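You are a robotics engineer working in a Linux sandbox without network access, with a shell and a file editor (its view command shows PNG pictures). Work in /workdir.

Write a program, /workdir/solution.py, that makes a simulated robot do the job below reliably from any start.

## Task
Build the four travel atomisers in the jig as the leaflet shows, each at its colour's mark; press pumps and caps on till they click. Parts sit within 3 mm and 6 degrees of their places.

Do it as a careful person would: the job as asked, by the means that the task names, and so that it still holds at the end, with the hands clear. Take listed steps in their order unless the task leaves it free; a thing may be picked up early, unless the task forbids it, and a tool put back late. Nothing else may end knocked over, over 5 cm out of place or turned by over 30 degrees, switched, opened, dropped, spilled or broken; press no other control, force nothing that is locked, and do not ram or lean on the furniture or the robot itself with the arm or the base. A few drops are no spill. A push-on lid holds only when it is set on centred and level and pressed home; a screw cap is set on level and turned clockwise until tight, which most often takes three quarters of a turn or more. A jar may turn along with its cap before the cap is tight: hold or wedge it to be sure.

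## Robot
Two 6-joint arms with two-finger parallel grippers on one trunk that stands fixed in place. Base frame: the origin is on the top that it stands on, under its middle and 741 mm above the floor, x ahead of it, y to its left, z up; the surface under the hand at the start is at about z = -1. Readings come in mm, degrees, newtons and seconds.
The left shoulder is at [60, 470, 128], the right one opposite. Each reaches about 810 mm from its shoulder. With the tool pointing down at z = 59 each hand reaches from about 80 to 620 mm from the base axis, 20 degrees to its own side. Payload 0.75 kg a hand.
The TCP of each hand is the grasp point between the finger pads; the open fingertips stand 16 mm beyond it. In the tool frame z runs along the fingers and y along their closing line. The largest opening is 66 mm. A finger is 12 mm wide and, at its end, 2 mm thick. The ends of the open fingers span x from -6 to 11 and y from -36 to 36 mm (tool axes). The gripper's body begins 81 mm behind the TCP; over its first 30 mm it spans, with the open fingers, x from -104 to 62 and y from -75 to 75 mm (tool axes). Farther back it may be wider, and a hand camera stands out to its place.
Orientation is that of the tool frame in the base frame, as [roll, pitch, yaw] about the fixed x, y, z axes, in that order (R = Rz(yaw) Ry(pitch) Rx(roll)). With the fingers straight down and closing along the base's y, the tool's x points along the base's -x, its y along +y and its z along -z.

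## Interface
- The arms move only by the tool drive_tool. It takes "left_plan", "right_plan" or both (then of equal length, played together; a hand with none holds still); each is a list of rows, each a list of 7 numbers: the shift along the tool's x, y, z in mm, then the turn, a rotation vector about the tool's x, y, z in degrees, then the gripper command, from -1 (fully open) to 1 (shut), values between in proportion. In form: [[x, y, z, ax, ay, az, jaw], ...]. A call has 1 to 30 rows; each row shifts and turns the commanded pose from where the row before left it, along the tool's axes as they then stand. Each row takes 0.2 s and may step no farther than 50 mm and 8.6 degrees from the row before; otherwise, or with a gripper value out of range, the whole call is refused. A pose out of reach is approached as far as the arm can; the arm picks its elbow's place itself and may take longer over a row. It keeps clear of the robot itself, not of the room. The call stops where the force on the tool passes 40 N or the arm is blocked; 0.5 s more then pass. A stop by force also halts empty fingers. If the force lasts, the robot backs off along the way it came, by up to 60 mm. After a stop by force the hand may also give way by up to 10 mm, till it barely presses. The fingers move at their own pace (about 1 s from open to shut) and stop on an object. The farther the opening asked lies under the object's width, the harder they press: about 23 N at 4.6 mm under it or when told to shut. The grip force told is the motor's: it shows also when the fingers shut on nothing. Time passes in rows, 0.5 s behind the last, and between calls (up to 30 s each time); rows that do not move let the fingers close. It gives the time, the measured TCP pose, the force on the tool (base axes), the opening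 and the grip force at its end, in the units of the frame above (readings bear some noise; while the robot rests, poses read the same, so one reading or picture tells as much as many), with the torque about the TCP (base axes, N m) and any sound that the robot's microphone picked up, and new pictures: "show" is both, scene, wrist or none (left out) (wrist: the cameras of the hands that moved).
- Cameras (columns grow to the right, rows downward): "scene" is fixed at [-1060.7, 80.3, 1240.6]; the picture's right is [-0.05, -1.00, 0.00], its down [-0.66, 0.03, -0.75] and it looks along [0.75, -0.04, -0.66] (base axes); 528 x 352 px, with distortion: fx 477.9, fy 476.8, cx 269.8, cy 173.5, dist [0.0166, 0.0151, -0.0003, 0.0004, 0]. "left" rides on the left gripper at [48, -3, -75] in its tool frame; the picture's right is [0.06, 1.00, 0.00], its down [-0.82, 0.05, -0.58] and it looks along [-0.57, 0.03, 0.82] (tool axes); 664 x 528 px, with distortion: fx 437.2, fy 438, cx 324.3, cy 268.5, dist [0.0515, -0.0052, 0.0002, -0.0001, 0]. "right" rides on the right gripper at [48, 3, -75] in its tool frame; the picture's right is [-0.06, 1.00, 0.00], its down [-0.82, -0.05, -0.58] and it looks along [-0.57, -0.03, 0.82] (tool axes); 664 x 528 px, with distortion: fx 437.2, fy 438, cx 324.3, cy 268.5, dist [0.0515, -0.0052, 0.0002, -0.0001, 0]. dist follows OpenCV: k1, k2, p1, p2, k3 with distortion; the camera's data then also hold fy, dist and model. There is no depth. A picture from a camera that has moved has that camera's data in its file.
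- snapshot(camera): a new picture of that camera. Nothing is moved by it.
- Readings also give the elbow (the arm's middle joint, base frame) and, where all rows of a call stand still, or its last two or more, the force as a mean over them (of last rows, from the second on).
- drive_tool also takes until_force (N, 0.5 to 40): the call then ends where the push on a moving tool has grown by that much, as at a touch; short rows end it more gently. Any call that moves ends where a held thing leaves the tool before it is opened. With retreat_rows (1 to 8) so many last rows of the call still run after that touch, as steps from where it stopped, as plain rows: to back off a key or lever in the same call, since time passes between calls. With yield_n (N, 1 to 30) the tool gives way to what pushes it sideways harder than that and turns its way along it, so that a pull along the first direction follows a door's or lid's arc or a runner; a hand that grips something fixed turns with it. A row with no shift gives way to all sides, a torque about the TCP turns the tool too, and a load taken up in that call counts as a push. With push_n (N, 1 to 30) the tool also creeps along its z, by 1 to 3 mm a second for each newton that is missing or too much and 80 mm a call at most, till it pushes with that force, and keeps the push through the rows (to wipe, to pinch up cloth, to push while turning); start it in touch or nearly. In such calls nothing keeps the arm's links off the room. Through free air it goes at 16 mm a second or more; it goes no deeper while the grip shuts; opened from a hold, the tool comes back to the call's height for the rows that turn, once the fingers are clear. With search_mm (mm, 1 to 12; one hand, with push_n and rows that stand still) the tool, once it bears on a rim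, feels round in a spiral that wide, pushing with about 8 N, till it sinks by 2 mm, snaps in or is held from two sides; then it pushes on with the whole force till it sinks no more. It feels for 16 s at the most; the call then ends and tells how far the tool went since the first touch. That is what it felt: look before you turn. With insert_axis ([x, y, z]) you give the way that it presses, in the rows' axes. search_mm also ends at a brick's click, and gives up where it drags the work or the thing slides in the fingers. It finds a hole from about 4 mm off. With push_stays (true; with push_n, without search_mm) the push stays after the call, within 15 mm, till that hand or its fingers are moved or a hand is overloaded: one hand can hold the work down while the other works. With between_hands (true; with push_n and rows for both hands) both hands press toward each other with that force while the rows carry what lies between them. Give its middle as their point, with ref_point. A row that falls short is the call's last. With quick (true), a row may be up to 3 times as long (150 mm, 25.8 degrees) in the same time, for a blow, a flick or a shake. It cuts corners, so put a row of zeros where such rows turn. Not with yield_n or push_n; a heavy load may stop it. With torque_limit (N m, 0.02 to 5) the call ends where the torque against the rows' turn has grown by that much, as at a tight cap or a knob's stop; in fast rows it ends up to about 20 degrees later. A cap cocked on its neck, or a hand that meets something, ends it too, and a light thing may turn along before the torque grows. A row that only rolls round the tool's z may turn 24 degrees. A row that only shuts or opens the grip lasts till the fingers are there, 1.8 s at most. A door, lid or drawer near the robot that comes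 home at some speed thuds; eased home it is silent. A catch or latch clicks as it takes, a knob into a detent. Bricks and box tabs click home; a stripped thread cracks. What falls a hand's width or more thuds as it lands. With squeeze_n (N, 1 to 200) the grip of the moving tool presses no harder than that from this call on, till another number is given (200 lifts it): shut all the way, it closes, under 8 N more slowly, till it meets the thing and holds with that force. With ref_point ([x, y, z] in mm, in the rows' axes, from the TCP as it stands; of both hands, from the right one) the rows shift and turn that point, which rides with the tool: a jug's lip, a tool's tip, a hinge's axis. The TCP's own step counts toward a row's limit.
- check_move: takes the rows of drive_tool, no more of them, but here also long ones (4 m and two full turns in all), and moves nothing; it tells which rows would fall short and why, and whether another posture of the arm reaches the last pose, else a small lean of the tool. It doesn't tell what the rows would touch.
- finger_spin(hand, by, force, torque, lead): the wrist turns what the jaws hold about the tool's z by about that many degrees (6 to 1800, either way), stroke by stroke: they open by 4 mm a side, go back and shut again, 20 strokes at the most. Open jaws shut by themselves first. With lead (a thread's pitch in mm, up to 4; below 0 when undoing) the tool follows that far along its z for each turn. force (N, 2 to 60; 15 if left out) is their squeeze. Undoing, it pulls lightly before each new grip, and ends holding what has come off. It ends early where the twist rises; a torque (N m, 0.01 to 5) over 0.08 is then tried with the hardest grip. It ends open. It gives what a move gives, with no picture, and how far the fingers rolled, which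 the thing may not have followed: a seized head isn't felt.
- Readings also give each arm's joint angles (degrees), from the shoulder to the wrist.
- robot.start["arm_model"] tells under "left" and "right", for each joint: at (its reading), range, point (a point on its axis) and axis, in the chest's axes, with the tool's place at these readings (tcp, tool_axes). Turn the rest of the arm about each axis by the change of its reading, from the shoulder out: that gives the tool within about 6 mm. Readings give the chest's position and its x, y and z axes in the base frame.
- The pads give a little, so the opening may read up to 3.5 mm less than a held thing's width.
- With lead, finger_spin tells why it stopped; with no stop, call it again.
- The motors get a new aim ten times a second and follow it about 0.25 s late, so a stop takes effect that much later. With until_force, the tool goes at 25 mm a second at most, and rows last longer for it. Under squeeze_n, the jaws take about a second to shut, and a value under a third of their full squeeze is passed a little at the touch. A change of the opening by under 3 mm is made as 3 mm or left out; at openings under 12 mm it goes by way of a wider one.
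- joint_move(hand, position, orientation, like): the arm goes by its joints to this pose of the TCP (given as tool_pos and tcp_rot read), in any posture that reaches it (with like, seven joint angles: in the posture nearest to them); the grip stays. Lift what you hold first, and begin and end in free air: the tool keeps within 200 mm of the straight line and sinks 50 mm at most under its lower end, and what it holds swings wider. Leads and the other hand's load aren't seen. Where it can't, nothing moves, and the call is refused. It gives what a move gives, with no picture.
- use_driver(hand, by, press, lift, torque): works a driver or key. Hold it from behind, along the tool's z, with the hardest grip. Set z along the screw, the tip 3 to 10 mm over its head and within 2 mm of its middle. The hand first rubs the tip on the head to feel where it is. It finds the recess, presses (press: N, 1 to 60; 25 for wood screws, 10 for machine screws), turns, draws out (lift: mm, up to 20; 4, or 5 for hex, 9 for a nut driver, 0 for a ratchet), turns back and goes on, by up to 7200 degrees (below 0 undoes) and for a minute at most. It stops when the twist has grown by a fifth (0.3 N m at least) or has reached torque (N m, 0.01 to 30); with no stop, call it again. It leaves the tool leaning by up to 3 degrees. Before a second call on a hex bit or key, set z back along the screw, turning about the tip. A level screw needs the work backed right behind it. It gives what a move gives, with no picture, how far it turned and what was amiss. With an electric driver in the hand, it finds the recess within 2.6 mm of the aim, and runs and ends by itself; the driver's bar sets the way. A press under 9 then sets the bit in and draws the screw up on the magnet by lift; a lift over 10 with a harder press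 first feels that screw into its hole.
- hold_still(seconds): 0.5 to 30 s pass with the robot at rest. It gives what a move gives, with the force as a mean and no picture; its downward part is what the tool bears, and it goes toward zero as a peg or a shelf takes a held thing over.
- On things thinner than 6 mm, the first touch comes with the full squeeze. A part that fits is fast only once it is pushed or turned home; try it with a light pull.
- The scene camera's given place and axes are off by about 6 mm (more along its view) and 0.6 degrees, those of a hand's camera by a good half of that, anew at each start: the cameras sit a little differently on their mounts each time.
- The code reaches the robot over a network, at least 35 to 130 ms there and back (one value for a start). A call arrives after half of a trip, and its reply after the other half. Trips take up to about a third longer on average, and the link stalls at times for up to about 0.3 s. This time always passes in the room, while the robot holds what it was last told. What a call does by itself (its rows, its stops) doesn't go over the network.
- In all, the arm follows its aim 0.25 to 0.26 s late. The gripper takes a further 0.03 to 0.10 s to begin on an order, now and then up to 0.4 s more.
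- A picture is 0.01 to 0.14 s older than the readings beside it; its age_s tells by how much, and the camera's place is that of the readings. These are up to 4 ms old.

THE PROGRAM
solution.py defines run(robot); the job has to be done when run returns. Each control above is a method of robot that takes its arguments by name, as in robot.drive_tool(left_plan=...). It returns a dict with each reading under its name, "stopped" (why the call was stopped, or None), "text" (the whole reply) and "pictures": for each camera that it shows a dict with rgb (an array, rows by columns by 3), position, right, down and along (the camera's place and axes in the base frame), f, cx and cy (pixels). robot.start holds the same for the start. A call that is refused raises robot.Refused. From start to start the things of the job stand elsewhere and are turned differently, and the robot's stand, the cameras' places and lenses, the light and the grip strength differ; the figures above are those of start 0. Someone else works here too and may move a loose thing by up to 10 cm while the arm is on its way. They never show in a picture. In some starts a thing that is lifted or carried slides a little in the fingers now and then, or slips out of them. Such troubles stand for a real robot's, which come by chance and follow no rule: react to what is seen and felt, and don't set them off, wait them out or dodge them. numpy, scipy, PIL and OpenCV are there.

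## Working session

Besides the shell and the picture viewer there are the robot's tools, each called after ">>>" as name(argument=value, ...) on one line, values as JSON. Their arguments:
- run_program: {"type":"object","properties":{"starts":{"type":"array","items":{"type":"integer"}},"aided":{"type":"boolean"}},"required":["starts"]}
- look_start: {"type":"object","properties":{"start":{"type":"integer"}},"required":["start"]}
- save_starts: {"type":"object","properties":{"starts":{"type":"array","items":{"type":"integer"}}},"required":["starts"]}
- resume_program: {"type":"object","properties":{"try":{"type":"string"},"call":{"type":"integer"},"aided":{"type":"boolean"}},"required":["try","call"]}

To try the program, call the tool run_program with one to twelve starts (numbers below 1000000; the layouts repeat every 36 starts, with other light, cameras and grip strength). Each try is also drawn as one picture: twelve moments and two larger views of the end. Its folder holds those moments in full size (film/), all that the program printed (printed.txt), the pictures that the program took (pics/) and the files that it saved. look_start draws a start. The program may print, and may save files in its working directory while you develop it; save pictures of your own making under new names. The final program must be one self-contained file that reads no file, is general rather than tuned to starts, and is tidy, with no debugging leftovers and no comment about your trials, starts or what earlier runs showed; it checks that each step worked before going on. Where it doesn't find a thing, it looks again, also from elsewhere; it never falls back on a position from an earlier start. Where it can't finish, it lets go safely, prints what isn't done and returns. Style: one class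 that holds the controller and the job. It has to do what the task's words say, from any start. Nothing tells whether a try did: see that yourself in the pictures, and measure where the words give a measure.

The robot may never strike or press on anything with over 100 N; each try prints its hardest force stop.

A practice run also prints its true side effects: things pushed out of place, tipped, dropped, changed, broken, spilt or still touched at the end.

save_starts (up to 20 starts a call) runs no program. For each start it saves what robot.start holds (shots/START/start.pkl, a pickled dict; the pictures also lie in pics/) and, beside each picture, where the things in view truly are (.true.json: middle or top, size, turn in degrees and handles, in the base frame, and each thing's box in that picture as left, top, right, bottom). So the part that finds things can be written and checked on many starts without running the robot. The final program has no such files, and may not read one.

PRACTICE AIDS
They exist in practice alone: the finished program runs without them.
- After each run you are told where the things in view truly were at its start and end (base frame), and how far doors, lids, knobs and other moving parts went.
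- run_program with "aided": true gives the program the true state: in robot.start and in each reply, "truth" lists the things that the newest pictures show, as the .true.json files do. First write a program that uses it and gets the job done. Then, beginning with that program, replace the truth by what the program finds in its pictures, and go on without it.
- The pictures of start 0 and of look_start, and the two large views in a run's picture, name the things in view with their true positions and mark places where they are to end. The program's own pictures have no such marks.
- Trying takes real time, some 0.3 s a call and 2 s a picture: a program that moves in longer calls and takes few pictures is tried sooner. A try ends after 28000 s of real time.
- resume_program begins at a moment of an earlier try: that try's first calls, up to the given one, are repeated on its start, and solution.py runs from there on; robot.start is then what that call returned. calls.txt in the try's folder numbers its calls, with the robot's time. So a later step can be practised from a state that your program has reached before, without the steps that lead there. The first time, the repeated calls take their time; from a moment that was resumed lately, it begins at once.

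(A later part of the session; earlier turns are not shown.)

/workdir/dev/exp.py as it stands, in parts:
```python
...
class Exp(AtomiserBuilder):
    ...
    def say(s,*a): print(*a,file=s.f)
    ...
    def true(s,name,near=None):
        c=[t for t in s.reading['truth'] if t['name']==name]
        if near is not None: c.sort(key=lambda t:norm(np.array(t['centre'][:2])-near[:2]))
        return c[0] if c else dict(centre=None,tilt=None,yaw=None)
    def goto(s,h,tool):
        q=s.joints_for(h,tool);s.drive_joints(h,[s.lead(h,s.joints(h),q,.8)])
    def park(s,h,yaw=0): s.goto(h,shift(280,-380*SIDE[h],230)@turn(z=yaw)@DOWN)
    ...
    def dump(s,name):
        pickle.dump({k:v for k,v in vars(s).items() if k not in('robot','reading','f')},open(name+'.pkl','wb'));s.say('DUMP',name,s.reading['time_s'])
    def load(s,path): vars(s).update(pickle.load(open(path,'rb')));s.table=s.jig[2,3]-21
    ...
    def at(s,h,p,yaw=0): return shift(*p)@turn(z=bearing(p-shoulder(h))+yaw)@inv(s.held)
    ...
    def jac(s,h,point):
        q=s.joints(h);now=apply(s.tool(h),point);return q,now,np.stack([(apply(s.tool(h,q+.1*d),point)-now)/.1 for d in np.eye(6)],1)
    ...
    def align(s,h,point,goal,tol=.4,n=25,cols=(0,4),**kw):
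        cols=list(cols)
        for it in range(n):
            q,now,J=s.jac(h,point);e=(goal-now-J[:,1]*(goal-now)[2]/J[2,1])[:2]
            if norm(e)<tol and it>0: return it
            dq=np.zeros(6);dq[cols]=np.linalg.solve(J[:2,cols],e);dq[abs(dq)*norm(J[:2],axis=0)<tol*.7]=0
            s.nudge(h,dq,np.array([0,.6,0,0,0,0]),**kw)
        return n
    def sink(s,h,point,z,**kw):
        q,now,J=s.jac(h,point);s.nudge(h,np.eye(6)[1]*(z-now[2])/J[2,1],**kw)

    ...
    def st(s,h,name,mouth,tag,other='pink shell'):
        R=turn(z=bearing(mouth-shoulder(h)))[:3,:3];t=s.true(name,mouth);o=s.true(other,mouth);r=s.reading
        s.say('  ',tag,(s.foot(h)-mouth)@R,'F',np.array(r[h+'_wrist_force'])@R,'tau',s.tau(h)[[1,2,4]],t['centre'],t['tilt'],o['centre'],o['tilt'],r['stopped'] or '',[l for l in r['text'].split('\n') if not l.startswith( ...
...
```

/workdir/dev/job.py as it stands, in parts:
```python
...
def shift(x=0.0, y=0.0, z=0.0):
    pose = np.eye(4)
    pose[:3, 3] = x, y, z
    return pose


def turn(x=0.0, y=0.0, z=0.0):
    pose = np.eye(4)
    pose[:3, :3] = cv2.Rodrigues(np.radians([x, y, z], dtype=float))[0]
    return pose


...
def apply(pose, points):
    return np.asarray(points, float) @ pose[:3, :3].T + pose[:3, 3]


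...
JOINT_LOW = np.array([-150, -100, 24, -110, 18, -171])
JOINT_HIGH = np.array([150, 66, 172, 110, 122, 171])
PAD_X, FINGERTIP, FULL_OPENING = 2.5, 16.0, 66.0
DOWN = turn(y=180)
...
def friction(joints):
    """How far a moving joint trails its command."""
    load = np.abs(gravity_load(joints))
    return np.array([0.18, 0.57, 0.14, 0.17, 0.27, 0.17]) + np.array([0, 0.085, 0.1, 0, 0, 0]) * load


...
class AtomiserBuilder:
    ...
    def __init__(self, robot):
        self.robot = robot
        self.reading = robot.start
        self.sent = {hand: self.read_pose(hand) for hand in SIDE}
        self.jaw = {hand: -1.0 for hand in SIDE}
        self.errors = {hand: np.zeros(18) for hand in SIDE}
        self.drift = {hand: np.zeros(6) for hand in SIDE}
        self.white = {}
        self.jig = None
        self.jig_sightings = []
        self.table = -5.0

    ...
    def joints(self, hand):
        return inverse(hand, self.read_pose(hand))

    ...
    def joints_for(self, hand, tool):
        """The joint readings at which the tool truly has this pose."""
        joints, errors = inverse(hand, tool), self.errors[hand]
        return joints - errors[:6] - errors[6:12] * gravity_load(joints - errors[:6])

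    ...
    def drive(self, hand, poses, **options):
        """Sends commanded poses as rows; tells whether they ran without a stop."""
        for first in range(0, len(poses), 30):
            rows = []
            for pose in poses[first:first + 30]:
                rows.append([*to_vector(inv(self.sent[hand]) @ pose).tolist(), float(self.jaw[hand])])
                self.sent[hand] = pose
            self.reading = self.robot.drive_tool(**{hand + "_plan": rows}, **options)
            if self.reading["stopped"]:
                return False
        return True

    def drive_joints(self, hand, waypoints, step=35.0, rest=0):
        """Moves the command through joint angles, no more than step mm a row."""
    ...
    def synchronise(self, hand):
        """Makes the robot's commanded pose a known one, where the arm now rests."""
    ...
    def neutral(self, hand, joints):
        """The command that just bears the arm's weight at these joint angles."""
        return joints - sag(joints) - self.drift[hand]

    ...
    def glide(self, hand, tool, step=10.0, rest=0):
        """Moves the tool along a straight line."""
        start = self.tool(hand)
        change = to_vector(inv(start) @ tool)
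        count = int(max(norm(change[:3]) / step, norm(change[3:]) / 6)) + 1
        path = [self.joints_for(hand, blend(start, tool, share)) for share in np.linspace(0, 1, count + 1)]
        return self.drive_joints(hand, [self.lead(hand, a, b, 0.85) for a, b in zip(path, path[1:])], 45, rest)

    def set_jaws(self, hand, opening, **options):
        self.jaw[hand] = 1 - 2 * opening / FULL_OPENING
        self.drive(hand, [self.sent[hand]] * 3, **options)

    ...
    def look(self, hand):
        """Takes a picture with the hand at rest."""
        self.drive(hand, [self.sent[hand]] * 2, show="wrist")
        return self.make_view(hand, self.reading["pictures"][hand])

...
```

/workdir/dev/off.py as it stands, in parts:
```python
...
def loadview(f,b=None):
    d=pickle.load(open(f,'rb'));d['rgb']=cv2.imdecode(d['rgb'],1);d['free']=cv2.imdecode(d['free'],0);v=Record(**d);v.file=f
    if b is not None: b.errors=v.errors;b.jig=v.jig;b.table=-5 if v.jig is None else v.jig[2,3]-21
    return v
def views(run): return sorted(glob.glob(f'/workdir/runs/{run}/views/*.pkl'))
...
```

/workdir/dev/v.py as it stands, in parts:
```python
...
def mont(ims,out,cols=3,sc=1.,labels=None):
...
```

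```bash
cd /workdir && cat dev/exp.py dev/off.py dev/v.py && cat solution.py
```

```text
from job import *
import pickle,os,time
np.set_printoptions(linewidth=200,suppress=True,precision=2,sign=' ')
class Exp(AtomiserBuilder):
    def __init__(s,robot):
        super().__init__(robot);s.nv=0;os.makedirs('views',exist_ok=True);s.f=open('log.txt','w',buffering=1)
    def say(s,*a): print(*a,file=s.f)
    def look(s,h,tag=''):
        v=super().look(h);s.nv+=1
        d=dict(vars(v));d['rgb']=cv2.imencode('.png',v.rgb)[1];d['free']=cv2.imencode('.png',v.free)[1]
        d.update(tag=tag,truth=s.reading.get('truth'),errors=s.errors,jig=s.jig)
        pickle.dump(d,open(f'views/{s.nv:03d}.pkl','wb'));return v
    def true(s,name,near=None):
        c=[t for t in s.reading['truth'] if t['name']==name]
        if near is not None: c.sort(key=lambda t:norm(np.array(t['centre'][:2])-near[:2]))
        return c[0] if c else dict(centre=None,tilt=None,yaw=None)
    def goto(s,h,tool):
        q=s.joints_for(h,tool);s.drive_joints(h,[s.lead(h,s.joints(h),q,.8)])
    def park(s,h,yaw=0): s.goto(h,shift(280,-380*SIDE[h],230)@turn(z=yaw)@DOWN)
    def setup(s):
        for h in SIDE: s.synchronise(h);s.park(h)
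        rng=np.random.default_rng(1)
        for h in SIDE:
            s.goto(h,shift(260,-280*SIDE[h],280)@turn(z=90*SIDE[h])@turn(y=5)@DOWN)
            v=s.look(h)
            if s.jig is None: s.jig=s.spot_jig(v)[1]
            s.sight_jig(v,24);s.calibrate()
            for roll in np.linspace(-150,150,10):
                for _ in range(5000):
                    R=turn(z=rng.uniform(-180,180))@turn(y=rng.uniform(-30,30))@turn(x=rng.normal()*10)@DOWN
                    p=apply(s.jig,[0,rng.normal()*20,0])-apply(R@turn(y=-18),[0,0,rng.uniform(190,240)])-apply(R,[48,0,-75])
                    P=shift(*p)@R;q=s.joints_for(h,P);body=apply(P,grid([-115,62],[-75,75],[-81,-140]))
                    if abs(q[5]-roll)<15 and (q>JOINT_LOW).all() and (q<JOINT_HIGH).all() and p[2]>110 and body[:,0].min()>60 and body[:,0].max()<430:
                        s.goto(h,P);s.say('sight',s.sight_jig(s.look(h),16));s.calibrate();break
            s.goto(h,shift(280,-200*SIDE[h],230)@DOWN);s.park(h)
        s.calibrate(5);s.say(s.errors,to_vector(s.jig),np.array([norm(x.misfit) for x in s.jig_sightings]))
    def settle(s,h,tool,point=(0,0,0),tol=.3,ztol=1.,n=14):
        goal=apply(tool,point);boost=np.full(6,.8)
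        for it in range(n):
            q=s.joints(h);now=apply(s.tool(h),point);e=goal-now
            s.say('   settle',it,e,'lag',q-inverse(h,s.sent[h])-s.sag[h]*gravity_load(q))
            if norm(e[:2])<tol and abs(e[2])<ztol: return True
            J=np.stack([(apply(s.tool(h,q+.1*d),point)-now)/.1 for d in np.eye(6)],1)
            if norm(e[:2])>3: dq=s.joints_for(h,tool)-q
            else:
                dq=np.zeros(6)
                if abs(e[2])>ztol*.8: dq[[1,3,4]]=np.linalg.solve(J[:,[1,3,4]],e)
                else: dq[3:5]=np.linalg.solve(J[:2,3:5],e[:2])
                dq[np.abs(dq)*norm(J,axis=0)<tol*.6]=0
            s.drive_joints(h,[s.neutral(h,q+dq)+boost*FRICTION*np.sign(dq)],rest=1)
            got=s.joints(h)-q
            s.say('      dq',dq,'got',got)
            boost+=np.where(dq!=0,np.clip((dq-got)*np.sign(dq)/FRICTION*.7,-.3,.4)+.15*(abs(got)<.3*abs(dq)),0)
        return False
    def side(s,h,at,tag):
        o=OTHER[h];d=unit((at-shoulder(o))*[1,1,0]);R=turn(z=bearing(d))@turn(y=-42)@DOWN
        cam=at-apply(R@turn(y=-30),[0,0,250]);P=shift(*(cam-apply(R,[48,0,-75])))@R
        s.goto(o,shift(z=60)@P);s.goto(o,P);s.look(o,tag)
    def dump(s,name):
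        pickle.dump({k:v for k,v in vars(s).items() if k not in('robot','reading','f')},open(name+'.pkl','wb'));s.say('DUMP',name,s.reading['time_s'])
    def load(s,path): vars(s).update(pickle.load(open(path,'rb')));s.table=s.jig[2,3]-21
    def rep(s,h,name,tag=''):
        t=s.true(name,s.tool(h)[:3,3]);r=s.reading
        s.say(tag,'tcp',s.tool(h)[:3,3],'open',r[h+'_grip_width'],r[h+'_grasp_force'],'F',r[h+'_wrist_force'],'true',t['centre'],t['tilt'],r['stopped'],[l for l in r['text'].split('\n') if not l.startswith(('left','right','chest','time'))])

    def guess(s,name,near=None):
        t=s.true(name,near);kind=name.split()[-1];c=np.array(t['centre'])+[-2,-2,0]
        return kind,shift(c[0],c[1],s.table+{'shell':0,'vial':5,'pump':6,'cap':0}[kind])
    def servo(s,h,tool,point=(0,0,0),tol=.5,ztol=1.,n=12,talk=False):
        goal=apply(tool,point)
        for it in range(n):
            q=s.joints(h);e=goal-apply(s.tool(h),point)
            if talk: s.say('   servo',it,e)
            if norm(e[:2])<tol and abs(e[2])<ztol: return it
            now=apply(s.tool(h),point);J=np.stack([(apply(s.tool(h,q+.1*d),point)-now)/.1 for d in np.eye(6)],1)
            dq=np.zeros(6);c=inverse(h,s.sent[h])
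            if abs(e[2])>ztol*.8:
                dq[[1,3,4]]=np.linalg.solve(J[:,[1,3,4]],e)
            else: dq[3:5]=np.linalg.solve(J[:2,3:5],e[:2])
            dq[np.abs(dq)*norm(J,axis=0)<tol*.5]=0
            new=c+dq*.7;edge=s.neutral(h,q+dq)+.7*FRICTION*np.sign(dq)*[1,1,1,.5,0,1]
            new=np.where((edge-new)*dq*[1,1,1,1,0,1]>0,edge,new)
            s.drive_joints(h,[new])
        return -1
    def pick(s,h,kind,pose,tilt,height,name,yaw=0,width=45,screens=(),dx=0):
        sh=SHAPES[kind];G=shift(dx,0,height)@turn(y=-tilt)@DOWN@shift(-PAD_X,0,-10);Y=turn(z=bearing(pose[:3,3]-shoulder(h))+yaw)
        s.jaw[h]=1-2*width/66
        s.goto(h,shift(z=130)@pose@Y@G);s.glide(h,shift(z=15)@pose@Y@G@shift(z=-45));v=s.look(h,'pre '+kind)
        pose,a=s.fit(sh,pose,[v],pose,[8,8,.5,.3,.3,0],screens);s.say('fit',to_vector(pose),a)
        s.glide(h,pose@Y@G@shift(z=-20));s.glide(h,shift(z=3)@pose@Y@G,5);s.align(h,[PAD_X,0,10],apply(pose,[0,0,height]),.8);s.sink(h,[PAD_X,0,10],pose[2,3]+height);v2=s.look(h,'at '+kind)
        pose,a=s.fit(sh,pose,[v,v2],pose,[2,2,1,.3,.3,0],screens);s.say('fit',to_vector(pose),a)
        s.set_jaws(h,0);s.rep(h,name,'grip');s.held=inv(s.tool(h))@pose@Y;s.held[1,3]=0
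        T=s.tool(h);s.glide(h,shift(z=60)@T,8);s.glide(h,shift(z=130)@T,20);s.inhand(h,kind);s.rep(h,name,'lift')
    def inhand(s,h,kind,d=3):
        v=s.look(h,'held '+kind);old=s.held
        s.held,a=s.fit(SHAPES[kind],s.held,[v],shift(PAD_X,0,10),[d,1.5,d,1.5,d*1.5,1.5],held=True);s.say('held',to_vector(inv(old)@s.held),a,s.held[:3,3],s.held[:3,2]);return v
    def at(s,h,p,yaw=0): return shift(*p)@turn(z=bearing(p-shoulder(h))+yaw)@inv(s.held)
    def foot(s,h): return (s.tool(h)@s.held)[:3,3]

    def jac(s,h,point):
        q=s.joints(h);now=apply(s.tool(h),point);return q,now,np.stack([(apply(s.tool(h,q+.1*d),point)-now)/.1 for d in np.eye(6)],1)
    def nudge(s,h,dq,lean=0,gain=.4,stuck=.07,step=35):
        q=s.joints(h);w=np.sign(dq);c=s.neutral(h,q+dq)+friction(q)*np.where(dq==0,lean,w)
        s.drive_joints(h,[c],step);q2=s.joints(h);mv=q2-q;moved=abs(mv)>[.06,.1,.15,.12,.15,.2]
        seen=q2-c-sag(q2)+np.sign(mv)*friction(q2)
        s.drift[h]=np.where(moved,s.drift[h]+gain*(seen-s.drift[h]),s.drift[h]-w*stuck*np.array([.5,1,1,1,1,1]))
    def align(s,h,point,goal,tol=.4,n=25,cols=(0,4),**kw):
        cols=list(cols)
        for it in range(n):
            q,now,J=s.jac(h,point);e=(goal-now-J[:,1]*(goal-now)[2]/J[2,1])[:2]
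            if norm(e)<tol and it>0: return it
            dq=np.zeros(6);dq[cols]=np.linalg.solve(J[:2,cols],e);dq[abs(dq)*norm(J[:2],axis=0)<tol*.7]=0
            s.nudge(h,dq,np.array([0,.6,0,0,0,0]),**kw)
        return n
    def sink(s,h,point,z,**kw):
        q,now,J=s.jac(h,point);s.nudge(h,np.eye(6)[1]*(z-now[2])/J[2,1],**kw)

    def tau(s,h):
        q=s.joints(h);P=forward(h,q);J=np.stack([np.r_[(forward(h,q+.1*e)[:3,3]-P[:3,3])/1000,np.radians(P[:3,:3]@to_vector(inv(P)@forward(h,q+.1*e))[3:])]/np.radians(.1) for e in np.eye(6)])
        return J@np.r_[s.reading[h+'_wrist_force'],s.reading[h+'_ft_torque']]
    def st(s,h,name,mouth,tag,other='pink shell'):
        R=turn(z=bearing(mouth-shoulder(h)))[:3,:3];t=s.true(name,mouth);o=s.true(other,mouth);r=s.reading
        s.say('  ',tag,(s.foot(h)-mouth)@R,'F',np.array(r[h+'_wrist_force'])@R,'tau',s.tau(h)[[1,2,4]],t['centre'],t['tilt'],o['centre'],o['tilt'],r['stopped'] or '',[l for l in r['text'].split('\n') if not l.startswith(('left','right','chest','time'))] or '')
    def peck(s,h,name,mouth,o=(0,0),deep=(-1.5,-4,-6.5)):
        pt=s.held[:3,3];p=mouth+turn(z=bearing(mouth-shoulder(h)))[:3,:3]@[*o,0];s.drift[h][1]=0
        s.glide(h,s.at(h,p+[0,0,4]),5);n=s.align(h,pt,p,.8);s.sink(h,pt,p[2]+1.5);n+=s.align(h,pt,p,.45,15);s.st(h,name,mouth,f'peck {o} n{n}')
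        for z in deep:
            s.sink(h,pt,p[2]+z);s.st(h,name,mouth,f'   {z}')
            if s.foot(h)[2]-p[2]-z>2.5:return False
        return s.foot(h)[2]-p[2]<-4.5
# offline helpers
import sys,pickle,time,glob,json
from job import *
from v import mont
np.set_printoptions(linewidth=200,suppress=True,precision=2,sign=' ')
def loadlog(path):
    L=pickle.load(open(path,'rb'));b=AtomiserBuilder(Record(start=L[0]['r']));V=[]
    for l in L:
        if l['r'].get('pictures'):
            b.reading=l['r'];V.append(b.make_view(l['h'],l['r']['pictures'][l['h']]))
    return b,V
def dots(im,px,c=(255,0,0),k=1):
    for p in px.reshape(-1,2):
        if abs(p).max()<5000: cv2.circle(im,(int(round((p[0]+.5)*k*16-8)),int(round((p[1]+.5)*k*16-8))),14,c,-1,cv2.LINE_AA,4)
    return im
def masked(v):
    im=v.rgb.copy();cv2.drawContours(im,cv2.findContours(v.free,cv2.RETR_LIST,cv2.CHAIN_APPROX_NONE)[0],-1,(0,255,0));return im
START=pickle.load(open('/workdir/shots/0/start.pkl','rb'))
def loadview(f,b=None):
    d=pickle.load(open(f,'rb'));d['rgb']=cv2.imdecode(d['rgb'],1);d['free']=cv2.imdecode(d['free'],0);v=Record(**d);v.file=f
    if b is not None: b.errors=v.errors;b.jig=v.jig;b.table=-5 if v.jig is None else v.jig[2,3]-21
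    return v
def views(run): return sorted(glob.glob(f'/workdir/runs/{run}/views/*.pkl'))
def builder(): return AtomiserBuilder(Record(start=START))
import sys, cv2, numpy as np, pickle
def mont(ims,out,cols=3,sc=1.,labels=None):
    o=[]
    for i,im in enumerate(ims):
        im=np.ascontiguousarray(im[:,:,::-1]) if im.ndim==3 else cv2.cvtColor(im,cv2.COLOR_GRAY2BGR)
        im=cv2.resize(im,None,fx=sc,fy=sc,interpolation=cv2.INTER_AREA if sc<1 else cv2.INTER_CUBIC)
        cv2.putText(im,str(labels[i] if labels is not None else i),(3,14),0,.5,(0,0,255),1);o.append(im)
    H=max(i.shape[0] for i in o);W=max(i.shape[1] for i in o)
    o=[np.pad(i,((0,H-i.shape[0]),(0,W-i.shape[1]),(0,0))) for i in o]
    while len(o)%cols:o.append(o[0]*0)
    cv2.imwrite(out,np.vstack([np.hstack(o[i:i+cols]) for i in range(0,len(o),cols)]))
def plot(ys,title='',W=620,H=200,xs=None):
    im=np.full((H,W,3),255,np.uint8);lo=min(map(np.min,ys));hi=max(map(np.max,ys))+1e-9
    for y,c in zip(ys,[(0,0,255),(255,0,0),(0,160,0),(0,0,0)]):
        x=np.arange(len(y))/(len(y)-1) if xs is None else (xs-xs.min())/np.ptp(xs)
        p=np.c_[10+x*(W-20),H-8-(np.array(y)-lo)/(hi-lo)*(H-30)].astype(np.int32)
        if xs is None: cv2.polylines(im,[p],False,c,1)
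        for a in p: cv2.circle(im,tuple(map(int,a)),2,c,-1)
    cv2.putText(im,'%s [%.2f..%.2f]'%(title,lo,hi),(40,14),0,.5,(0,0,0),1);im[-1]=0;im[:,-1]=0;return im
import sys; sys.path.insert(0,'/workdir/dev')
from exp import *
OFF=[(0,0),(1.2,0),(-1.2,0),(0,1.2),(0,-1.2),(0,2.2)]
def run(robot):
    s=Exp(robot);s.load('/workdir/runs/008_start0/cal.pkl');h='left'
    def ins(name,kind,mouth,offs):
        s.goto(h,s.at(h,mouth+[0,0,70]));s.glide(h,s.at(h,mouth+[0,0,12]));s.inhand(h,kind)
        for o in offs: s.peck(h,name,mouth,o)
        s.glide(h,s.at(h,mouth+[0,0,8]));s.inhand(h,kind)
        assert any(s.peck(h,name,mouth,(np.random.randn(2)*.2*k).round(1)) for k in range(6))
    def out(name,kind):
        s.look(h,'in '+kind);s.set_jaws(h,36);s.glide(h,shift(z=15)@s.tool(h)@shift(z=-35));v=s.look(h,'after '+kind);s.rep(h,name,'after');s.glide(h,shift(z=70)@s.tool(h),25);return v
    name='pink shell';s.pick(h,*s.guess(name),15,32,name);mouth=apply(s.jig,[0,81,1.2]);ins(name,'shell',mouth,OFF)
    s.glide(h,s.at(h,mouth+[0,0,-15]),4);s.st(h,name,mouth,'in');v=out(name,'shell');J=[box(s.jig@shift(-2,0,-10),JIG_HALF)]
    P=s.jig@shift(0,81,-15);P,a=s.fit(SHAPES['shell'],P,[v],P,[2,2,1,2,2,0],J);s.say('shell',to_vector(inv(s.jig)@P),a);s.shell=P;s.dump('shell')
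    name='glass vial';k,V=s.guess(name,np.array([356,279]));s.pick(h,k,V,15,60,name,width=36,screens=[box(V@shift(z=9),[50,50,14])])
    mouth=apply(P,[0,0,58]);ins(name,'vial',mouth,OFF)
    for z in(15,30,42,48):
        s.glide(h,s.at(h,mouth+[0,0,-z]),4);s.st(h,name,mouth,'in')
    v=out(name,'vial');V=P@shift(z=3);V,a=s.fit(SHAPES['vial'],V,[v],V,[2,2,4,1,1,0],[cylinder(P,0,57,11)]);s.say('vial',to_vector(inv(P)@V),a);s.vial=V;s.park(h);s.dump('vial')
    h='right';name='spray pump';k,U=s.guess(name,np.array([199,-144]));s.pick(h,k,U,25,73,name,width=30,screens=[box(U@shift(z=24),[50,50,30])]);s.dump('pumpheld')
    mouth=apply(V,[0,0,70]);ins(name,'pump',mouth,[])
    for z in(15,30,42,50):
        s.glide(h,s.at(h,mouth+[0,0,-z]),4);s.st(h,name,mouth,'in')
    s.inhand(h,'pump');s.dump('pumpin')
    s.align(h,apply(s.held,[0,0,54]),mouth,.5)
    for z in(52,54,56,58,60,62,64,66):
        s.sink(h,s.held[:3,3],mouth[2]-z);s.st(h,name,mouth,f'in{z}')
    s.dump('pumpon');out(name,'pump');s.dump('end')
```

```bash
cd /workdir && sed -n 355,376p dev/job.py; cat runs/018_start0/log.txt | cut -c1-260 | tail -50; ls runs/018_start0 runs/018_start0/views; tail -30 runs/018_start0/calls.txt | cut -c1-200
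```

```text
        path = [self.joints_for(hand, blend(start, tool, share)) for share in np.linspace(0, 1, count + 1)]
        return self.drive_joints(hand, [self.lead(hand, a, b, 0.85) for a, b in zip(path, path[1:])], 45, rest)

    def set_jaws(self, hand, opening, **options):
        self.jaw[hand] = 1 - 2 * opening / FULL_OPENING
        self.drive(hand, [self.sent[hand]] * 3, **options)

    # -------------------------------------------------------------- seeing

    def look(self, hand):
        """Takes a picture with the hand at rest."""
        self.drive(hand, [self.sent[hand]] * 2, show="wrist")
        return self.make_view(hand, self.reading["pictures"][hand])

    def make_view(self, hand, picture):
        view = Record(hand=hand, joints=self.joints(hand), opening=self.opening(hand),
                      focal=np.array([picture["f"], picture.get("fy", picture["f"])]),
                      centre=np.array([picture["cx"], picture["cy"]]),
                      distortion=np.array(picture.get("dist", np.zeros(5)), float))
        raw = np.asarray(picture["rgb"])
        view.free = self.finger_mask(view, raw.shape[:2])
        if hand not in self.white:
      -6.5 [-0.69  1.02 -6.88] F [-9.49 -1.01 -2.1 ] tau [ 0.47  3.23  1.59] [241.0, 151.0, 91.0] 2 [241.0, 151.0, 35.0] 1  
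   peck (0, -1.2) n17 [ 0.12 -1.29  1.8 ] F [-6.2   0.59  0.  ] tau [ 0.44  2.32  1.68] [239.0, 149.0, 100.0] 1 [240.0, 150.0, 34.0] 0  
      -1.5 [-0.29 -2.04 -2.09] F [-7.31 -0.39  0.3 ] tau [-0.    2.22  1.52] [239.0, 149.0, 96.0] 1 [240.0, 150.0, 35.0] 2  
      -4 [ 0.31 -1.95 -3.89] F [-4.56  1.05  2.6 ] tau [-0.55  0.96  1.2 ] [239.0, 149.0, 94.0] 2 [240.0, 150.0, 35.0] 1  
      -6.5 [-0.7  -2.55 -7.27] F [-11.58  -0.65  -3.8 ] tau [ 0.99  4.29  1.95] [239.0, 149.0, 91.0] 2 [240.0, 150.0, 35.0] 2  
   peck (0, 2.2) n9 [ 0.34  2.21  0.53] F [-5.95 -1.04 -3.6 ] tau [ 1.1   2.74  1.1 ] [243.0, 151.0, 99.0] 1 [241.0, 150.0, 34.0] 0  
      -1.5 [ 0.7   2.43  0.53] F [-3.43  0.42  2.1 ] tau [-0.56  0.57  0.8 ] [243.0, 151.0, 99.0] 1 [241.0, 150.0, 34.0] 0  
      -4 [-0.03  1.97 -2.84] F [-7.51 -0.74 -1.8 ] tau [ 0.23  2.42  1.11] [243.0, 151.0, 95.0] 1 [241.0, 151.0, 35.0] 2  
      -6.5 [-0.97  2.   -6.24] F [-6.1   0.76 -0.3 ] tau [-0.05  1.77  1.02] [243.0, 151.0, 92.0] 2 [241.0, 151.0, 35.0] 2  
held [-0.17  0.37 -0.    0.37  0.16  0.  ] 0.8118811881188119 [15.99 -0.33 66.02] [-0.24  0.01 -0.97]
   peck [-0. -0.] n12 [ 0.2   0.09  1.32] F [-3.47  0.56 -1.9 ] tau [ 0.31  1.28  0.39] [240.0, 150.0, 100.0] 1 [241.0, 150.0, 34.0] 0  
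      -1.5 [-1.05  0.01 -2.59] F [-6.72 -1.18  0.5 ] tau [-0.08  1.97  1.38] [240.0, 150.0, 96.0] 1 [241.0, 150.0, 35.0] 1  
      -4 [-1.28  0.63 -4.22] F [-5.94 -0.81  1.  ] tau [-0.54  1.3   0.93] [240.0, 151.0, 94.0] 2 [240.0, 151.0, 35.0] 2  
      -6.5 [-1.77  0.17 -6.19] F [-6.49 -0.97 -0.3 ] tau [-0.28  1.66  0.86] [240.0, 151.0, 92.0] 2 [240.0, 151.0, 35.0] 2  
   in [ -0.77  -0.1  -13.1 ] F [14.16 -1.7   1.4 ] tau [-0.24 -4.46 -2.41] [240.0, 151.0, 85.0] 1 [241.0, 150.0, 34.0] 1  
   in [ -1.12   0.48 -29.33] F [ 4.18 -0.72  6.7 ] tau [-2.22 -3.14 -0.79] [240.0, 151.0, 69.0] 1 [240.0, 151.0, 35.0] 2  
   in [  0.5    0.34 -40.79] F [ 1.41  0.48  6.2 ] tau [-1.89 -1.95 -0.11] [241.0, 150.0, 57.0] 0 [241.0, 150.0, 34.0] 0  
   in [ -0.25  -0.17 -46.54] F [ 2.39 -1.67  6.9 ] tau [-2.19 -2.5  -0.35] [240.0, 150.0, 51.0] 0 [241.0, 150.0, 34.0] 0  
after tcp [ 232.76  158.91  132.44] open 35.8 0.1 F [0.2, 0.0, -9.4] true [241.0, 150.0, 43.0] 0 None []
vial [-0.78  1.49  5.9  -0.05 -0.16 -0.  ] 0.6568627450980392
DUMP vial 361.1
fit [ 195.11 -145.62    4.69    0.02    0.01   -0.  ] 0.8095238095238095
fit [ 195.07 -145.61    4.8     0.06    0.05    0.  ] 0.7976190476190477
grip tcp [ 194.53 -147.15   88.62] open 9.8 23.3 F [-3.5, -4.8, 1.4] true [199.0, -144.0, 44.0] 0 None []
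held [-1.81  0.72  0.04  0.41  1.55 -0.  ] 0.7323943661971831 [ 35.32   0.72  75.97] [-0.44 -0.01 -0.9 ]
lift tcp [ 195.28 -144.92  217.14] open 9.8 23.2 F [1.6, 2.3, -9.0] true [199.0, -142.0, 173.0] 0 None []
DUMP pumpheld 378.8
held [ 0.14 -0.06 -0.11 -0.03  0.02  0.  ] 0.8028169014084507 [ 35.25   0.66  76.13] [-0.44 -0.01 -0.9 ]
held [ 0.05 -0.03 -0.02 -0.02 -0.02  0.  ] 0.7605633802816901 [ 35.21   0.64  76.17] [-0.44 -0.01 -0.9 ]
   peck [-0.  0.] n14 [ -3.6    0.19 -31.48] F [-34.04  -0.31  -7.7 ] tau [ 4.15  7.03  6.44] [239.0, 151.0, 89.0] 2 [241.0, 150.0, 34.0] 0  ['stops so far: 2, the hardest at 40 N']
      -1.5 [-1.91 -1.19 -7.77] F [-33.14  -0.88  -9.1 ] tau [ 4.28  7.1   6.37] [239.0, 151.0, 113.0] 1 [241.0, 150.0, 34.0] 0 stopped in row 2 (right hand): the force on the tool passed its limit at 40 N (the readings are from after the stop); the commanded p
      -4 [ -1.62   0.   -13.47] F [ 15.16   0.82   6.4 ] tau [-3.4  -4.09 -3.02] [239.0, 152.0, 108.0] 1 [241.0, 150.0, 34.0] 0  ['stops so far: 3, the hardest at 40 N']
      -6.5 [ -2.76   0.12 -15.24] F [-0.36  0.52 -5.2 ] tau [ 3.32  2.01  0.49] [238.0, 151.0, 106.0] 1 [241.0, 150.0, 34.0] 0  ['stops so far: 3, the hardest at 40 N']
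   in [ -0.28   0.45 -28.86] F [ 39.49   0.52   6.3 ] tau [-3.07 -7.84 -7.24] [239.0, 153.0, 92.0] 1 [241.0, 150.0, 34.0] 0  ['stops so far: 3, the hardest at 40 N']
   in [ -0.56   0.33 -43.97] F [ 38.16   0.45   4.5 ] tau [-2.45 -7.55 -6.79] [239.0, 153.0, 77.0] 1 [241.0, 150.0, 34.0] 0  ['stops so far: 3, the hardest at 40 N']
   in [ -0.67  -0.34 -55.58] F [ 36.8   1.2   3.7] tau [-2.36 -7.47 -6.48] [240.0, 153.0, 66.0] 1 [241.0, 150.0, 34.0] 1  ['stops so far: 3, the hardest at 40 N']
   in [  0.6    0.1  -58.22] F [ 34.04   0.31   5.1 ] tau [-3.32 -7.67 -6.08] [240.0, 153.0, 63.0] 1 [240.0, 151.0, 35.0] 2  ['stops so far: 3, the hardest at 40 N']
held [-1.35  0.3   0.22  0.38  1.01 -0.  ] 0.4857142857142857 [ 36.32   0.94  75.38] [-0.46 -0.01 -0.89]
DUMP pumpin 408.2
   in52 [ -5.08   0.64 -62.59] F [13.01 -0.74 -5.4 ] tau [ 3.08 -0.42 -2.05] [239.0, 149.0, 59.0] 3 [240.0, 150.0, 35.0] 1  ['stops so far: 3, the hardest at 40 N']
   in54 [ -5.41   0.43 -60.59] F [ 6.62  0.13 -7.3 ] tau [ 4.29  1.33 -0.88] [238.0, 149.0, 60.0] 3 [240.0, 150.0, 34.0] 1  ['stops so far: 3, the hardest at 40 N']
   in56 [ -4.86   0.38 -58.21] F [ 29.22   0.07   0.8 ] tau [-0.67 -5.21 -5.08] [238.0, 149.0, 63.0] 3 [240.0, 150.0, 35.0] 1  ['stops so far: 3, the hardest at 40 N']
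   in58 [ -5.47   0.48 -57.52] F [ 37.94   0.49   4.4 ] tau [-2.87 -7.97 -6.74] [238.0, 149.0, 63.0] 3 [240.0, 150.0, 35.0] 1  ['stops so far: 3, the hardest at 40 N']
   in60 [ -5.81   0.89 -58.31] F [-8.47 -0.56  0.7 ] tau [-0.63  0.94  1.17] [238.0, 148.0, 63.0] 3 [240.0, 150.0, 35.0] 2  ['stops so far: 3, the hardest at 40 N']
   in62 [ -5.14   0.23 -58.82] F [-28.32  -1.37  -1.2 ] tau [ 0.82  5.15  4.84] [239.0, 149.0, 62.0] 3 [240.0, 150.0, 35.0] 1  ['stops so far: 3, the hardest at 40 N']
   in64 [ -5.63   0.01 -63.18] F [ 6.53 -0.62  7.9 ] tau [-4.86 -3.87 -1.49] [239.0, 148.0, 58.0] 3 [240.0, 150.0, 35.0] 1  ['stops so far: 3, the hardest at 40 N']
   in66 [ -5.5   -0.2  -63.38] F [ 0.5 -1.   5.7] tau [-3.9  -2.5  -0.79] [239.0, 148.0, 58.0] 3 [241.0, 150.0, 34.0] 1  ['stops so far: 3, the hardest at 40 N']
DUMP pumpon 426.2
after tcp [ 230.68  131.63  138.23] open 35.8 0.0 F [0.2, -1.8, -9.3] true [241.0, 150.0, 58.0] 0 None ['stops so far: 3, the hardest at 40 N']
DUMP end 432.8
runs/018_start0:
calls.txt
end.pkl
film
film.png
log.txt
pics
printed.txt
pumpheld.pkl
pumpin.pkl
pumpon.pkl
shell.pkl
solution.py
vial.pkl
views

runs/018_start0/views:
023.pkl
024.pkl
025.pkl
026.pkl
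027.pkl
028.pkl
029.pkl
030.pkl
031.pkl
032.pkl
033.pkl
034.pkl
035.pkl
036.pkl
037.pkl
038.pkl
039.pkl
040.pkl
041.pkl
042.pkl
043.pkl
044.pkl
389 406.2 s drive_tool
390 407.2 s drive_tool
391 408.2 s drive_tool
392 409.1 s drive_tool
393 409.9 s drive_tool
394 410.7 s drive_tool
395 411.5 s drive_tool
396 412.3 s drive_tool
397 413.1 s drive_tool
398 413.9 s drive_tool
399 414.7 s drive_tool
400 415.5 s drive_tool
401 416.4 s drive_tool
402 417.1 s drive_tool
403 417.9 s drive_tool
404 418.8 s drive_tool
405 419.6 s drive_tool
406 420.4 s drive_tool
407 421.1 s drive_tool
408 422.0 s drive_tool
409 422.8 s drive_tool
410 423.6 s drive_tool
411 424.6 s drive_tool
412 425.4 s drive_tool
413 426.2 s drive_tool
414 427.2 s drive_tool
415 428.9 s drive_tool
416 430.5 s drive_tool
417 431.5 s drive_tool
418 432.8 s drive_tool
```

View /workdir/start0/pics/000_scene.png

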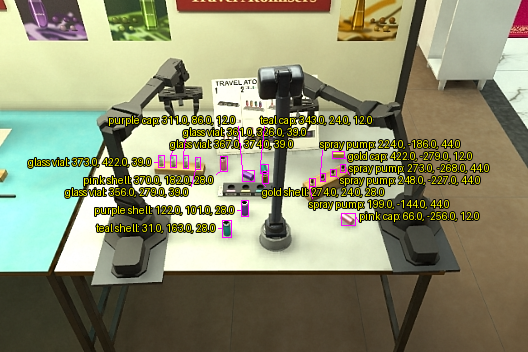

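```bash
cd /workdir/dev && python -c "
from off import *
V=[loadview(f) for f in views('018_start0')]
print([(v.file[-7:],v.tag) for v in V])
sel=[v for v in V if v.tag in('in shell','after vial','held pump','in pump','after pump')]
sel=[sel[i] for i in (0,1,3,5,6,7)]
mont([v.rgb for v in sel],'/tmp/m.png',3,.8,[v.tag for v in sel])
"; tail -30 ../runs/018_start0/printed.txt | cut -c1-300
```

```text
[('023.pkl', 'pre shell'), ('024.pkl', 'at shell'), ('025.pkl', 'held shell'), ('026.pkl', 'held shell'), ('027.pkl', 'held shell'), ('028.pkl', 'in shell'), ('029.pkl', 'after shell'), ('030.pkl', 'pre vial'), ('031.pkl', 'at vial'), ('032.pkl', 'held vial'), ('033.pkl', 'held vial'), ('034.pkl', 'held vial'), ('035.pkl', 'in vial'), ('036.pkl', 'after vial'), ('037.pkl', 'pre pump'), ('038.pkl', 'at pump'), ('039.pkl', 'held pump'), ('040.pkl', 'held pump'), ('041.pkl', 'held pump'), ('042.pkl', 'held pump'), ('043.pkl', 'in pump'), ('044.pkl', 'after pump')]
```

View /tmp/m.png

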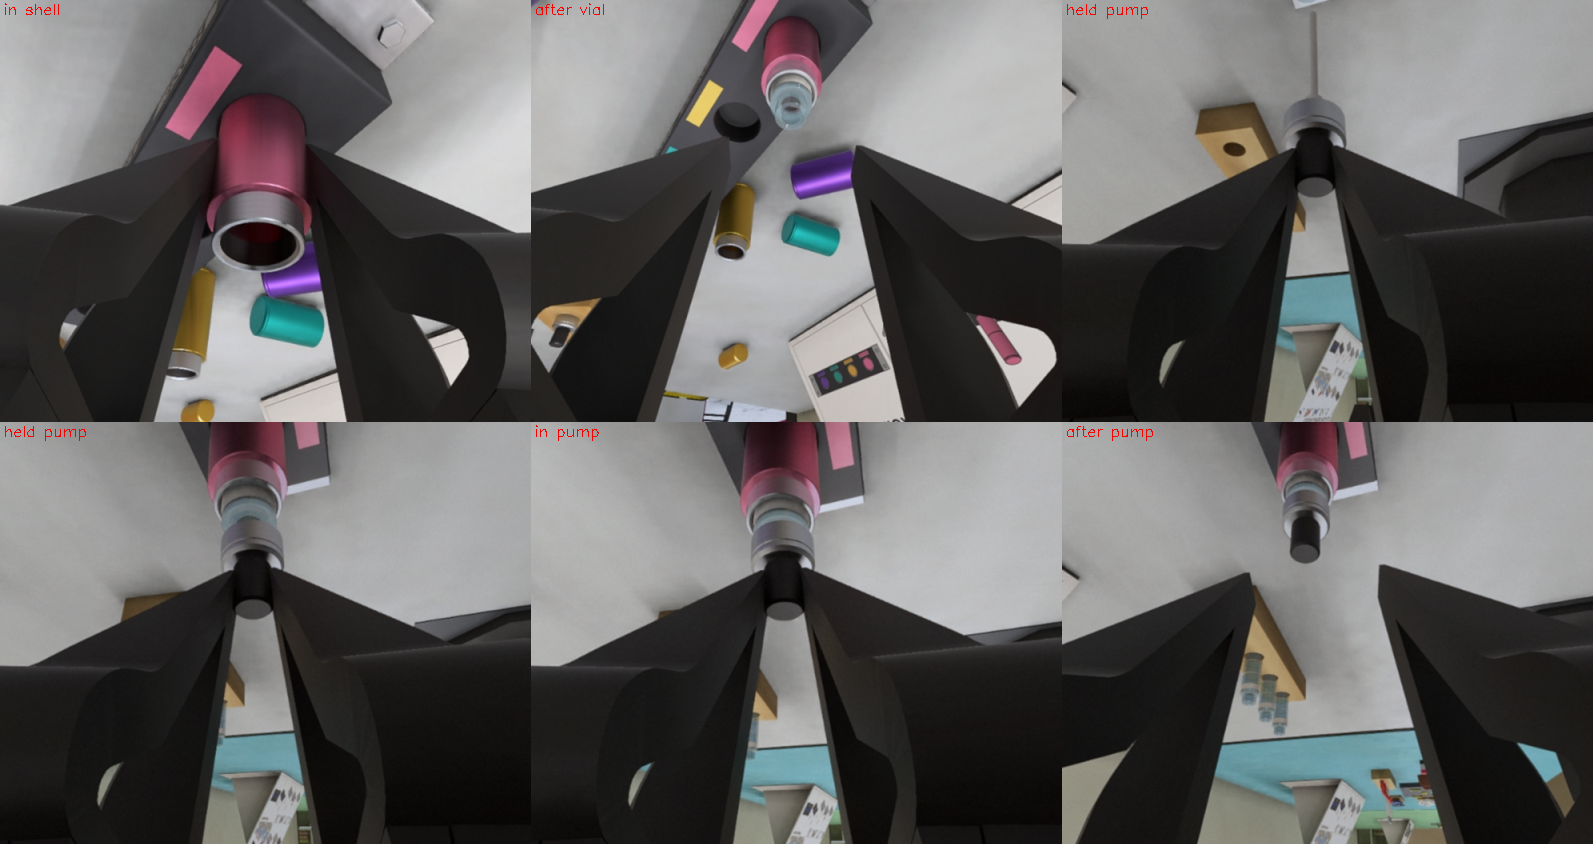

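```bash
cd /workdir && grep -h "stopped in" runs/018_start0/log.txt | cut -c100-900; cat runs/018_start0/printed.txt | head; cat dev/dims.py; python - <<'E'
import pickle,numpy as np
A=pickle.load(open('/workdir/dev/allt.pkl','rb'))
print(type(A), A[0] if isinstance(A,list) else list(A.items())[0])
E
```

```text
0] 1 [241.0, 150.0, 34.0] 0 stopped in row 2 (right hand): the force on the tool passed its limit at 40 N (the readings are from after the stop); the commanded pose is now the measured one ['stops so far: 3, the hardest at 40 N', 'stopped in row 2 (right hand): the force on the tool passed its limit at 40 N (the readings are from after the stop); the commanded pose is now the measured one']
from off import *
from scipy.optimize import least_squares
b=builder()
def bundle(items,secs,rims,out,zc,Rr=115,zmin=-1):
    """items: (view, camera pose, object id), poses dict"""
    its,poses=items;secs=np.array(secs,float);rims=np.array(rims,float);ids=list(poses);n=len(secs);m=len(rims)
    x=np.r_[secs[:,2],rims.ravel(),np.zeros(5*len(ids)+3*len(its))];x0=x.copy()
    sig=np.r_[np.full(n,.5),np.full(2*m,.7),np.tile([3,3,3,1,1],len(ids)),np.full(3*len(its),.25)]
    def S(x,i):
        v,C,k=its[i];o=n+2*m;j=ids.index(k);return shift(*x[o+5*len(ids)+3*i:][:3])@inv(C)@poses[k]@to_pose(np.r_[x[o+5*j:][:5],0])
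    def pts(x,G): 
        g,a,z=G.T;g=g.astype(int);r=np.r_[x[:n],x[n+1:n+2*m:2]][g];zz=np.where(g<n,z,np.r_[np.zeros(n),x[n:n+2*m:2]][g]);return np.c_[r*np.cos(a),r*np.sin(a),zz]
    for reach in(5,4,3,2,2,2):
        M=[]
        for i,(v,C,k) in enumerate(its):
            s=S(x,i);eye=inv(s)[:3,3];G=[]
            for g,(lo,hi,_) in enumerate(secs):
                if norm(eye[:2])>1.5*x[g]:
                    for sd in(-1,1):G+=[(g,np.radians(bearing(eye))+sd*np.arccos(x[g]/norm(eye[:2])),z) for z in np.arange(lo+2,hi-1.5,1.)]
            for g in range(m):G+=[(g+n,a,0) for a in np.arange(0,6.28,.1)]
            G=np.array(G);P=pts(x,G);ok=~np.any([hidden_by(cylinder(np.eye(4),*c),eye,P+.9*unit(eye-P),-.5) for c in secs],0)&(P[:,2]>zmin);G=G[ok];P=P[ok]
            T=np.where(G[:,:1]<n,[0,0,1],np.c_[-np.sin(G[:,1]),np.cos(G[:,1]),0*G[:,1]])
            px,nr,st=b.match_edges(v,cv2.GaussianBlur(v.rgb.astype(np.float32),(0,0),.8),s,P,T,reach,False);M.append((G,px,nr,np.sqrt(np.clip((st-5)/20,0,1))))
        res=lambda x:[((b.project(its[i][0],apply(S(x,i),pts(x,G)))-px)*nr).sum(1) for i,(G,px,nr,w) in enumerate(M)]
        W=[q[3]/np.sqrt(1+(3*r/reach)**2) for q,r in zip(M,res(x))]
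        x=least_squares(lambda x:np.r_[np.concatenate([r*w for r,w in zip(res(x),W)])/2,(x-x0)/sig],x,max_nfev=3).x
    g=np.concatenate([q[0][:,0] for q in M]);r=np.concatenate(res(x));w=np.concatenate([q[3] for q in M])
    for k in range(n+m):
        if (g==k).any():print(k,(x[k:k+1] if k<n else x[n+2*(k-n):][:2]),'agree %.2f'%((abs(r)<1)&(w>.3))[g==k].mean(),(g==k).sum())
    for j,k in enumerate(ids):print(k,to_vector(poses[k]@to_pose(np.r_[x[n+2*m+5*j:][:5],0])))
    print(x[n+2*m+5*len(ids):].reshape(-1,3).T)
    for i,(v,C,k) in enumerate(its):
        p=b.project(v,apply(S(x,i),[0,0,zc]));sc=460/(2*Rr)
        A=np.array([[-sc,0,190+sc*p[0]],[0,-sc,230+sc*p[1]]]);im=cv2.warpAffine(v.rgb,A,(380,460),flags=cv2.INTER_CUBIC)
        out.append(dots(im,b.project(v,apply(S(x,i),pts(x,M[i][0][::2])))@A[:,:2].T+A[:,2]))
if __name__=='__main__':
    V=[loadview(f,b) for f in views('010_start0')];U=[loadview(f,b) for f in views('013_start0')];print([u.tag for u in U]);ims=[]
    I=lambda L,k:[(v,b.camera(v),k) for v in L]
    bundle((I(V[5:10],0)+I(U[:2],1),{0:shift(120.3,100.5,-.6),1:shift(368.4,179,-1.4)}),[(0,50,13),(50,58,10.7)],[(.4,12.8),(49.5,12.9),(50,10.7),(57.6,10.6),(57.2,9)],ims,37,140)
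    bundle((I(V[:5],0)+I([u for u in U if u.tag in('pre vial','at vial')],0),{0:shift(353.8,275.9,3.7)}),[(0,62,8.5),(62,70,6)],[(54,8.5),(59,8.5),(61,8.5),(70,6),(70,3.8),(62,3.8),(62,6)],ims,52,zmin=30)
    bundle((I(V[10:15],0),{0:shift(195,-145.3,4.6)}),[(54,64,9),(64,78,5.5)],[(54,9),(63.2,9),(64,8),(64,5.5),(77.3,5.4),(78,4.8)],ims,66,60)
    mont(ims[:7]+ims[8:10]+ims[12:19],'a.png',5)
<class 'list'> [{'name': 'pink shell', 'centre': [370.0, 182.0, 28.0], 'size': [26.0, 26.0, 58.0], 'yaw': -75.0, 'tilt': 0, 'foot_top_z': [-1.0, 57.0]}, {'name': 'glass vial', 'centre': [373.0, 422.0, 39.0], 'size': [17.0, 17.0, 70.0], 'yaw': -97.0, 'tilt': 0, 'foot_top_z': [4.0, 74.0]}, {'name': 'gold shell', 'centre': [274.0, 24.0, 28.0], 'size': [26.0, 26.0, 58.0], 'yaw': 26.0, 'tilt': 0, 'foot_top_z': [-1.0, 57.0]}, {'name': 'glass vial', 'centre': [367.0, 374.0, 39.0], 'size': [17.0, 17.0, 70.0], 'yaw': -97.0, 'tilt': 0, 'foot_top_z': [4.0, 74.0]}, {'name': 'teal shell', 'centre': [31.0, 163.0, 28.0], 'size': [26.0, 26.0, 58.0], 'yaw': -152.0, 'tilt': 0, 'foot_top_z': [-1.0, 57.0]}, {'name': 'glass vial', 'centre': [361.0, 326.0, 39.0], 'size': [17.0, 17.0, 70.0], 'yaw': -97.0, 'tilt': 0, 'foot_top_z': [4.0, 74.0]}, {'name': 'purple shell', 'centre': [122.0, 101.0, 28.0], 'size': [26.0, 26.0, 58.0], 'yaw': -63.0, 'tilt': 0, 'foot_top_z': [-1.0, 57.0]}, {'name': 'glass vial', 'centre': [356.0, 279.0, 39.0], 'size': [17.0, 17.0, 70.0], 'yaw': -97.0, 'tilt': 0, 'foot_top_z': [4.0, 74.0]}, {'name': 'spray pump', 'centre': [199.0, -144.0, 44.0], 'size': [18.0, 18.0, 78.0], 'yaw': -59.0, 'tilt': 0, 'foot_top_z': [5.0, 83.0]}, {'name': 'pink cap', 'centre': [66.0, -256.0, 12.0], 'size': [26.0, 26.0, 44.0], 'yaw': -15.0, 'tilt': 90, 'foot_top_z': [-1.0, 25.0]}, {'name': 'spray pump', 'centre':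 [224.0, -186.0, 44.0], 'size': [18.0, 18.0, 78.0], 'yaw': -59.0, 'tilt': 0, 'foot_top_z': [5.0, 83.0]}, {'name': 'gold cap', 'centre': [422.0, -279.0, 12.0], 'size': [26.0, 26.0, 44.0], 'yaw': -151.0, 'tilt': 90, 'foot_top_z': [-1.0, 25.0], 'box': [33, 176, 119, 217]}, {'name': 'spray pump', 'centre': [248.0, -227.0, 44.0], 'size': [18.0, 18.0, 78.0], 'yaw': -59.0, 'tilt': 0, 'foot_top_z': [5.0, 83.0]}, {'name': 'teal cap', 'centre': [343.0, 24.0, 12.0], 'size': [26.0, 26.0, 44.0], 'yaw': -49.0, 'tilt': 90, 'foot_top_z': [-1.0, 25.0], 'box': [530, 4, 597, 106]}, {'name': 'spray pump', 'centre': [273.0, -268.0, 44.0], 'size': [18.0, 18.0, 78.0], 'yaw': -59.0, 'tilt': 0, 'foot_top_z': [5.0, 83.0]}, {'name': 'purple cap', 'centre': [311.0, 86.0, 12.0], 'size': [26.0, 26.0, 44.0], 'yaw': -4.0, 'tilt': 90, 'foot_top_z': [-1.0, 25.0]}]
```

```bash
cd /workdir && python - <<'E'
import re
s=open('dev/job.py').read()
s=s.replace('''            if self.reading["stopped"]:
                return False
        return True
''','''            self.heard += self.reading["text"]
            if self.reading["stopped"]:
                self.synchronise(hand)
                return False
        return True
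''').replace('''        self.white = {}
''','''        self.white = {}
        self.heard = ""
''')
open('dev/job.py','w').write(s)
E
cat > solution.py <<'E'
import sys; sys.path.insert(0,'/workdir/dev')
from exp import *
K=np.radians([43,265,227,10.4,37,10.4])
def run(robot):
    s=Exp(robot);s.load('/workdir/runs/018_start0/end.pkl');h='right'
    s.synchronise(h);s.drift[h]*=0;s.park(h);h='left';s.synchronise(h);s.drift[h]*=0
    s.say(list(s.reading.keys()))
    top=apply(s.shell,[0,0,14+78]);s.held=inv(turn(y=-10)@DOWN@shift(-PAD_X,0,-16));s.jaw[h]=1
    s.goto(h,s.at(h,top+[0,0,70]));s.glide(h,s.at(h,top+[0,0,12]));s.look(h,'over');name='spray pump'
    pt=s.held[:3,3];s.glide(h,s.at(h,top+[0,0,5]),5);s.align(h,pt,top,.7);s.st(h,name,top,'al');s.sink(h,pt,top[2]-1);s.st(h,name,top,'touch');s.look(h,'touch')
    for F in (3,6,9,12,15,18,21,24,27,30,33,36):
        q,now,J=s.jac(h,pt);q0=q+np.eye(6)[1]*0
        dq=np.degrees(J.T)@np.array([0,0,-F])/1000/K
        s.heard=''
        s.drive_joints(h,[s.neutral(h,q0)+dq+friction(q)*np.array([0,1,1,0,0,0])],rest=2);s.st(h,name,top,f'F{F} {dq}')
        if 'click' in s.heard: s.say(s.heard);s.say({k:v for k,v in s.reading.items() if k not in('truth','pictures','text')});break
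    s.look(h,'pressed');s.drive_joints(h,[s.neutral(h,s.joints(h))]);s.st(h,name,top,'relax')
    s.glide(h,s.at(h,top+[0,0,40]));s.set_jaws(h,60);s.look(h,'after press');s.st(h,name,top,'after');s.glide(h,s.at(h,top+[0,0,100]));s.park(h);s.dump('pressed')
    h='right';s.jaw[h]=-1;c=np.array([63,-258,12.])
    for yaw,ty,tx,d in ((90,0,0,110),(90,0,35,70),(90,0,-30,70),(60,20,0,70),(130,-15,0,70),(10,0,0,60),(170,0,0,60)):
        R=turn(z=yaw)@turn(y=ty)@turn(x=tx)@DOWN;P=shift(*c)@R@shift(10,0,-d);q=s.joints_for(h,P);s.say(q)
        if (q>JOINT_LOW).all() and (q<JOINT_HIGH).all(): s.goto(h,shift(z=50)@P);s.goto(h,P);s.look(h,'cap');s.say(s.true('pink cap'));s.goto(h,shift(z=50)@P)
    s.dump('seen')
E
```

```text
(no output)
```

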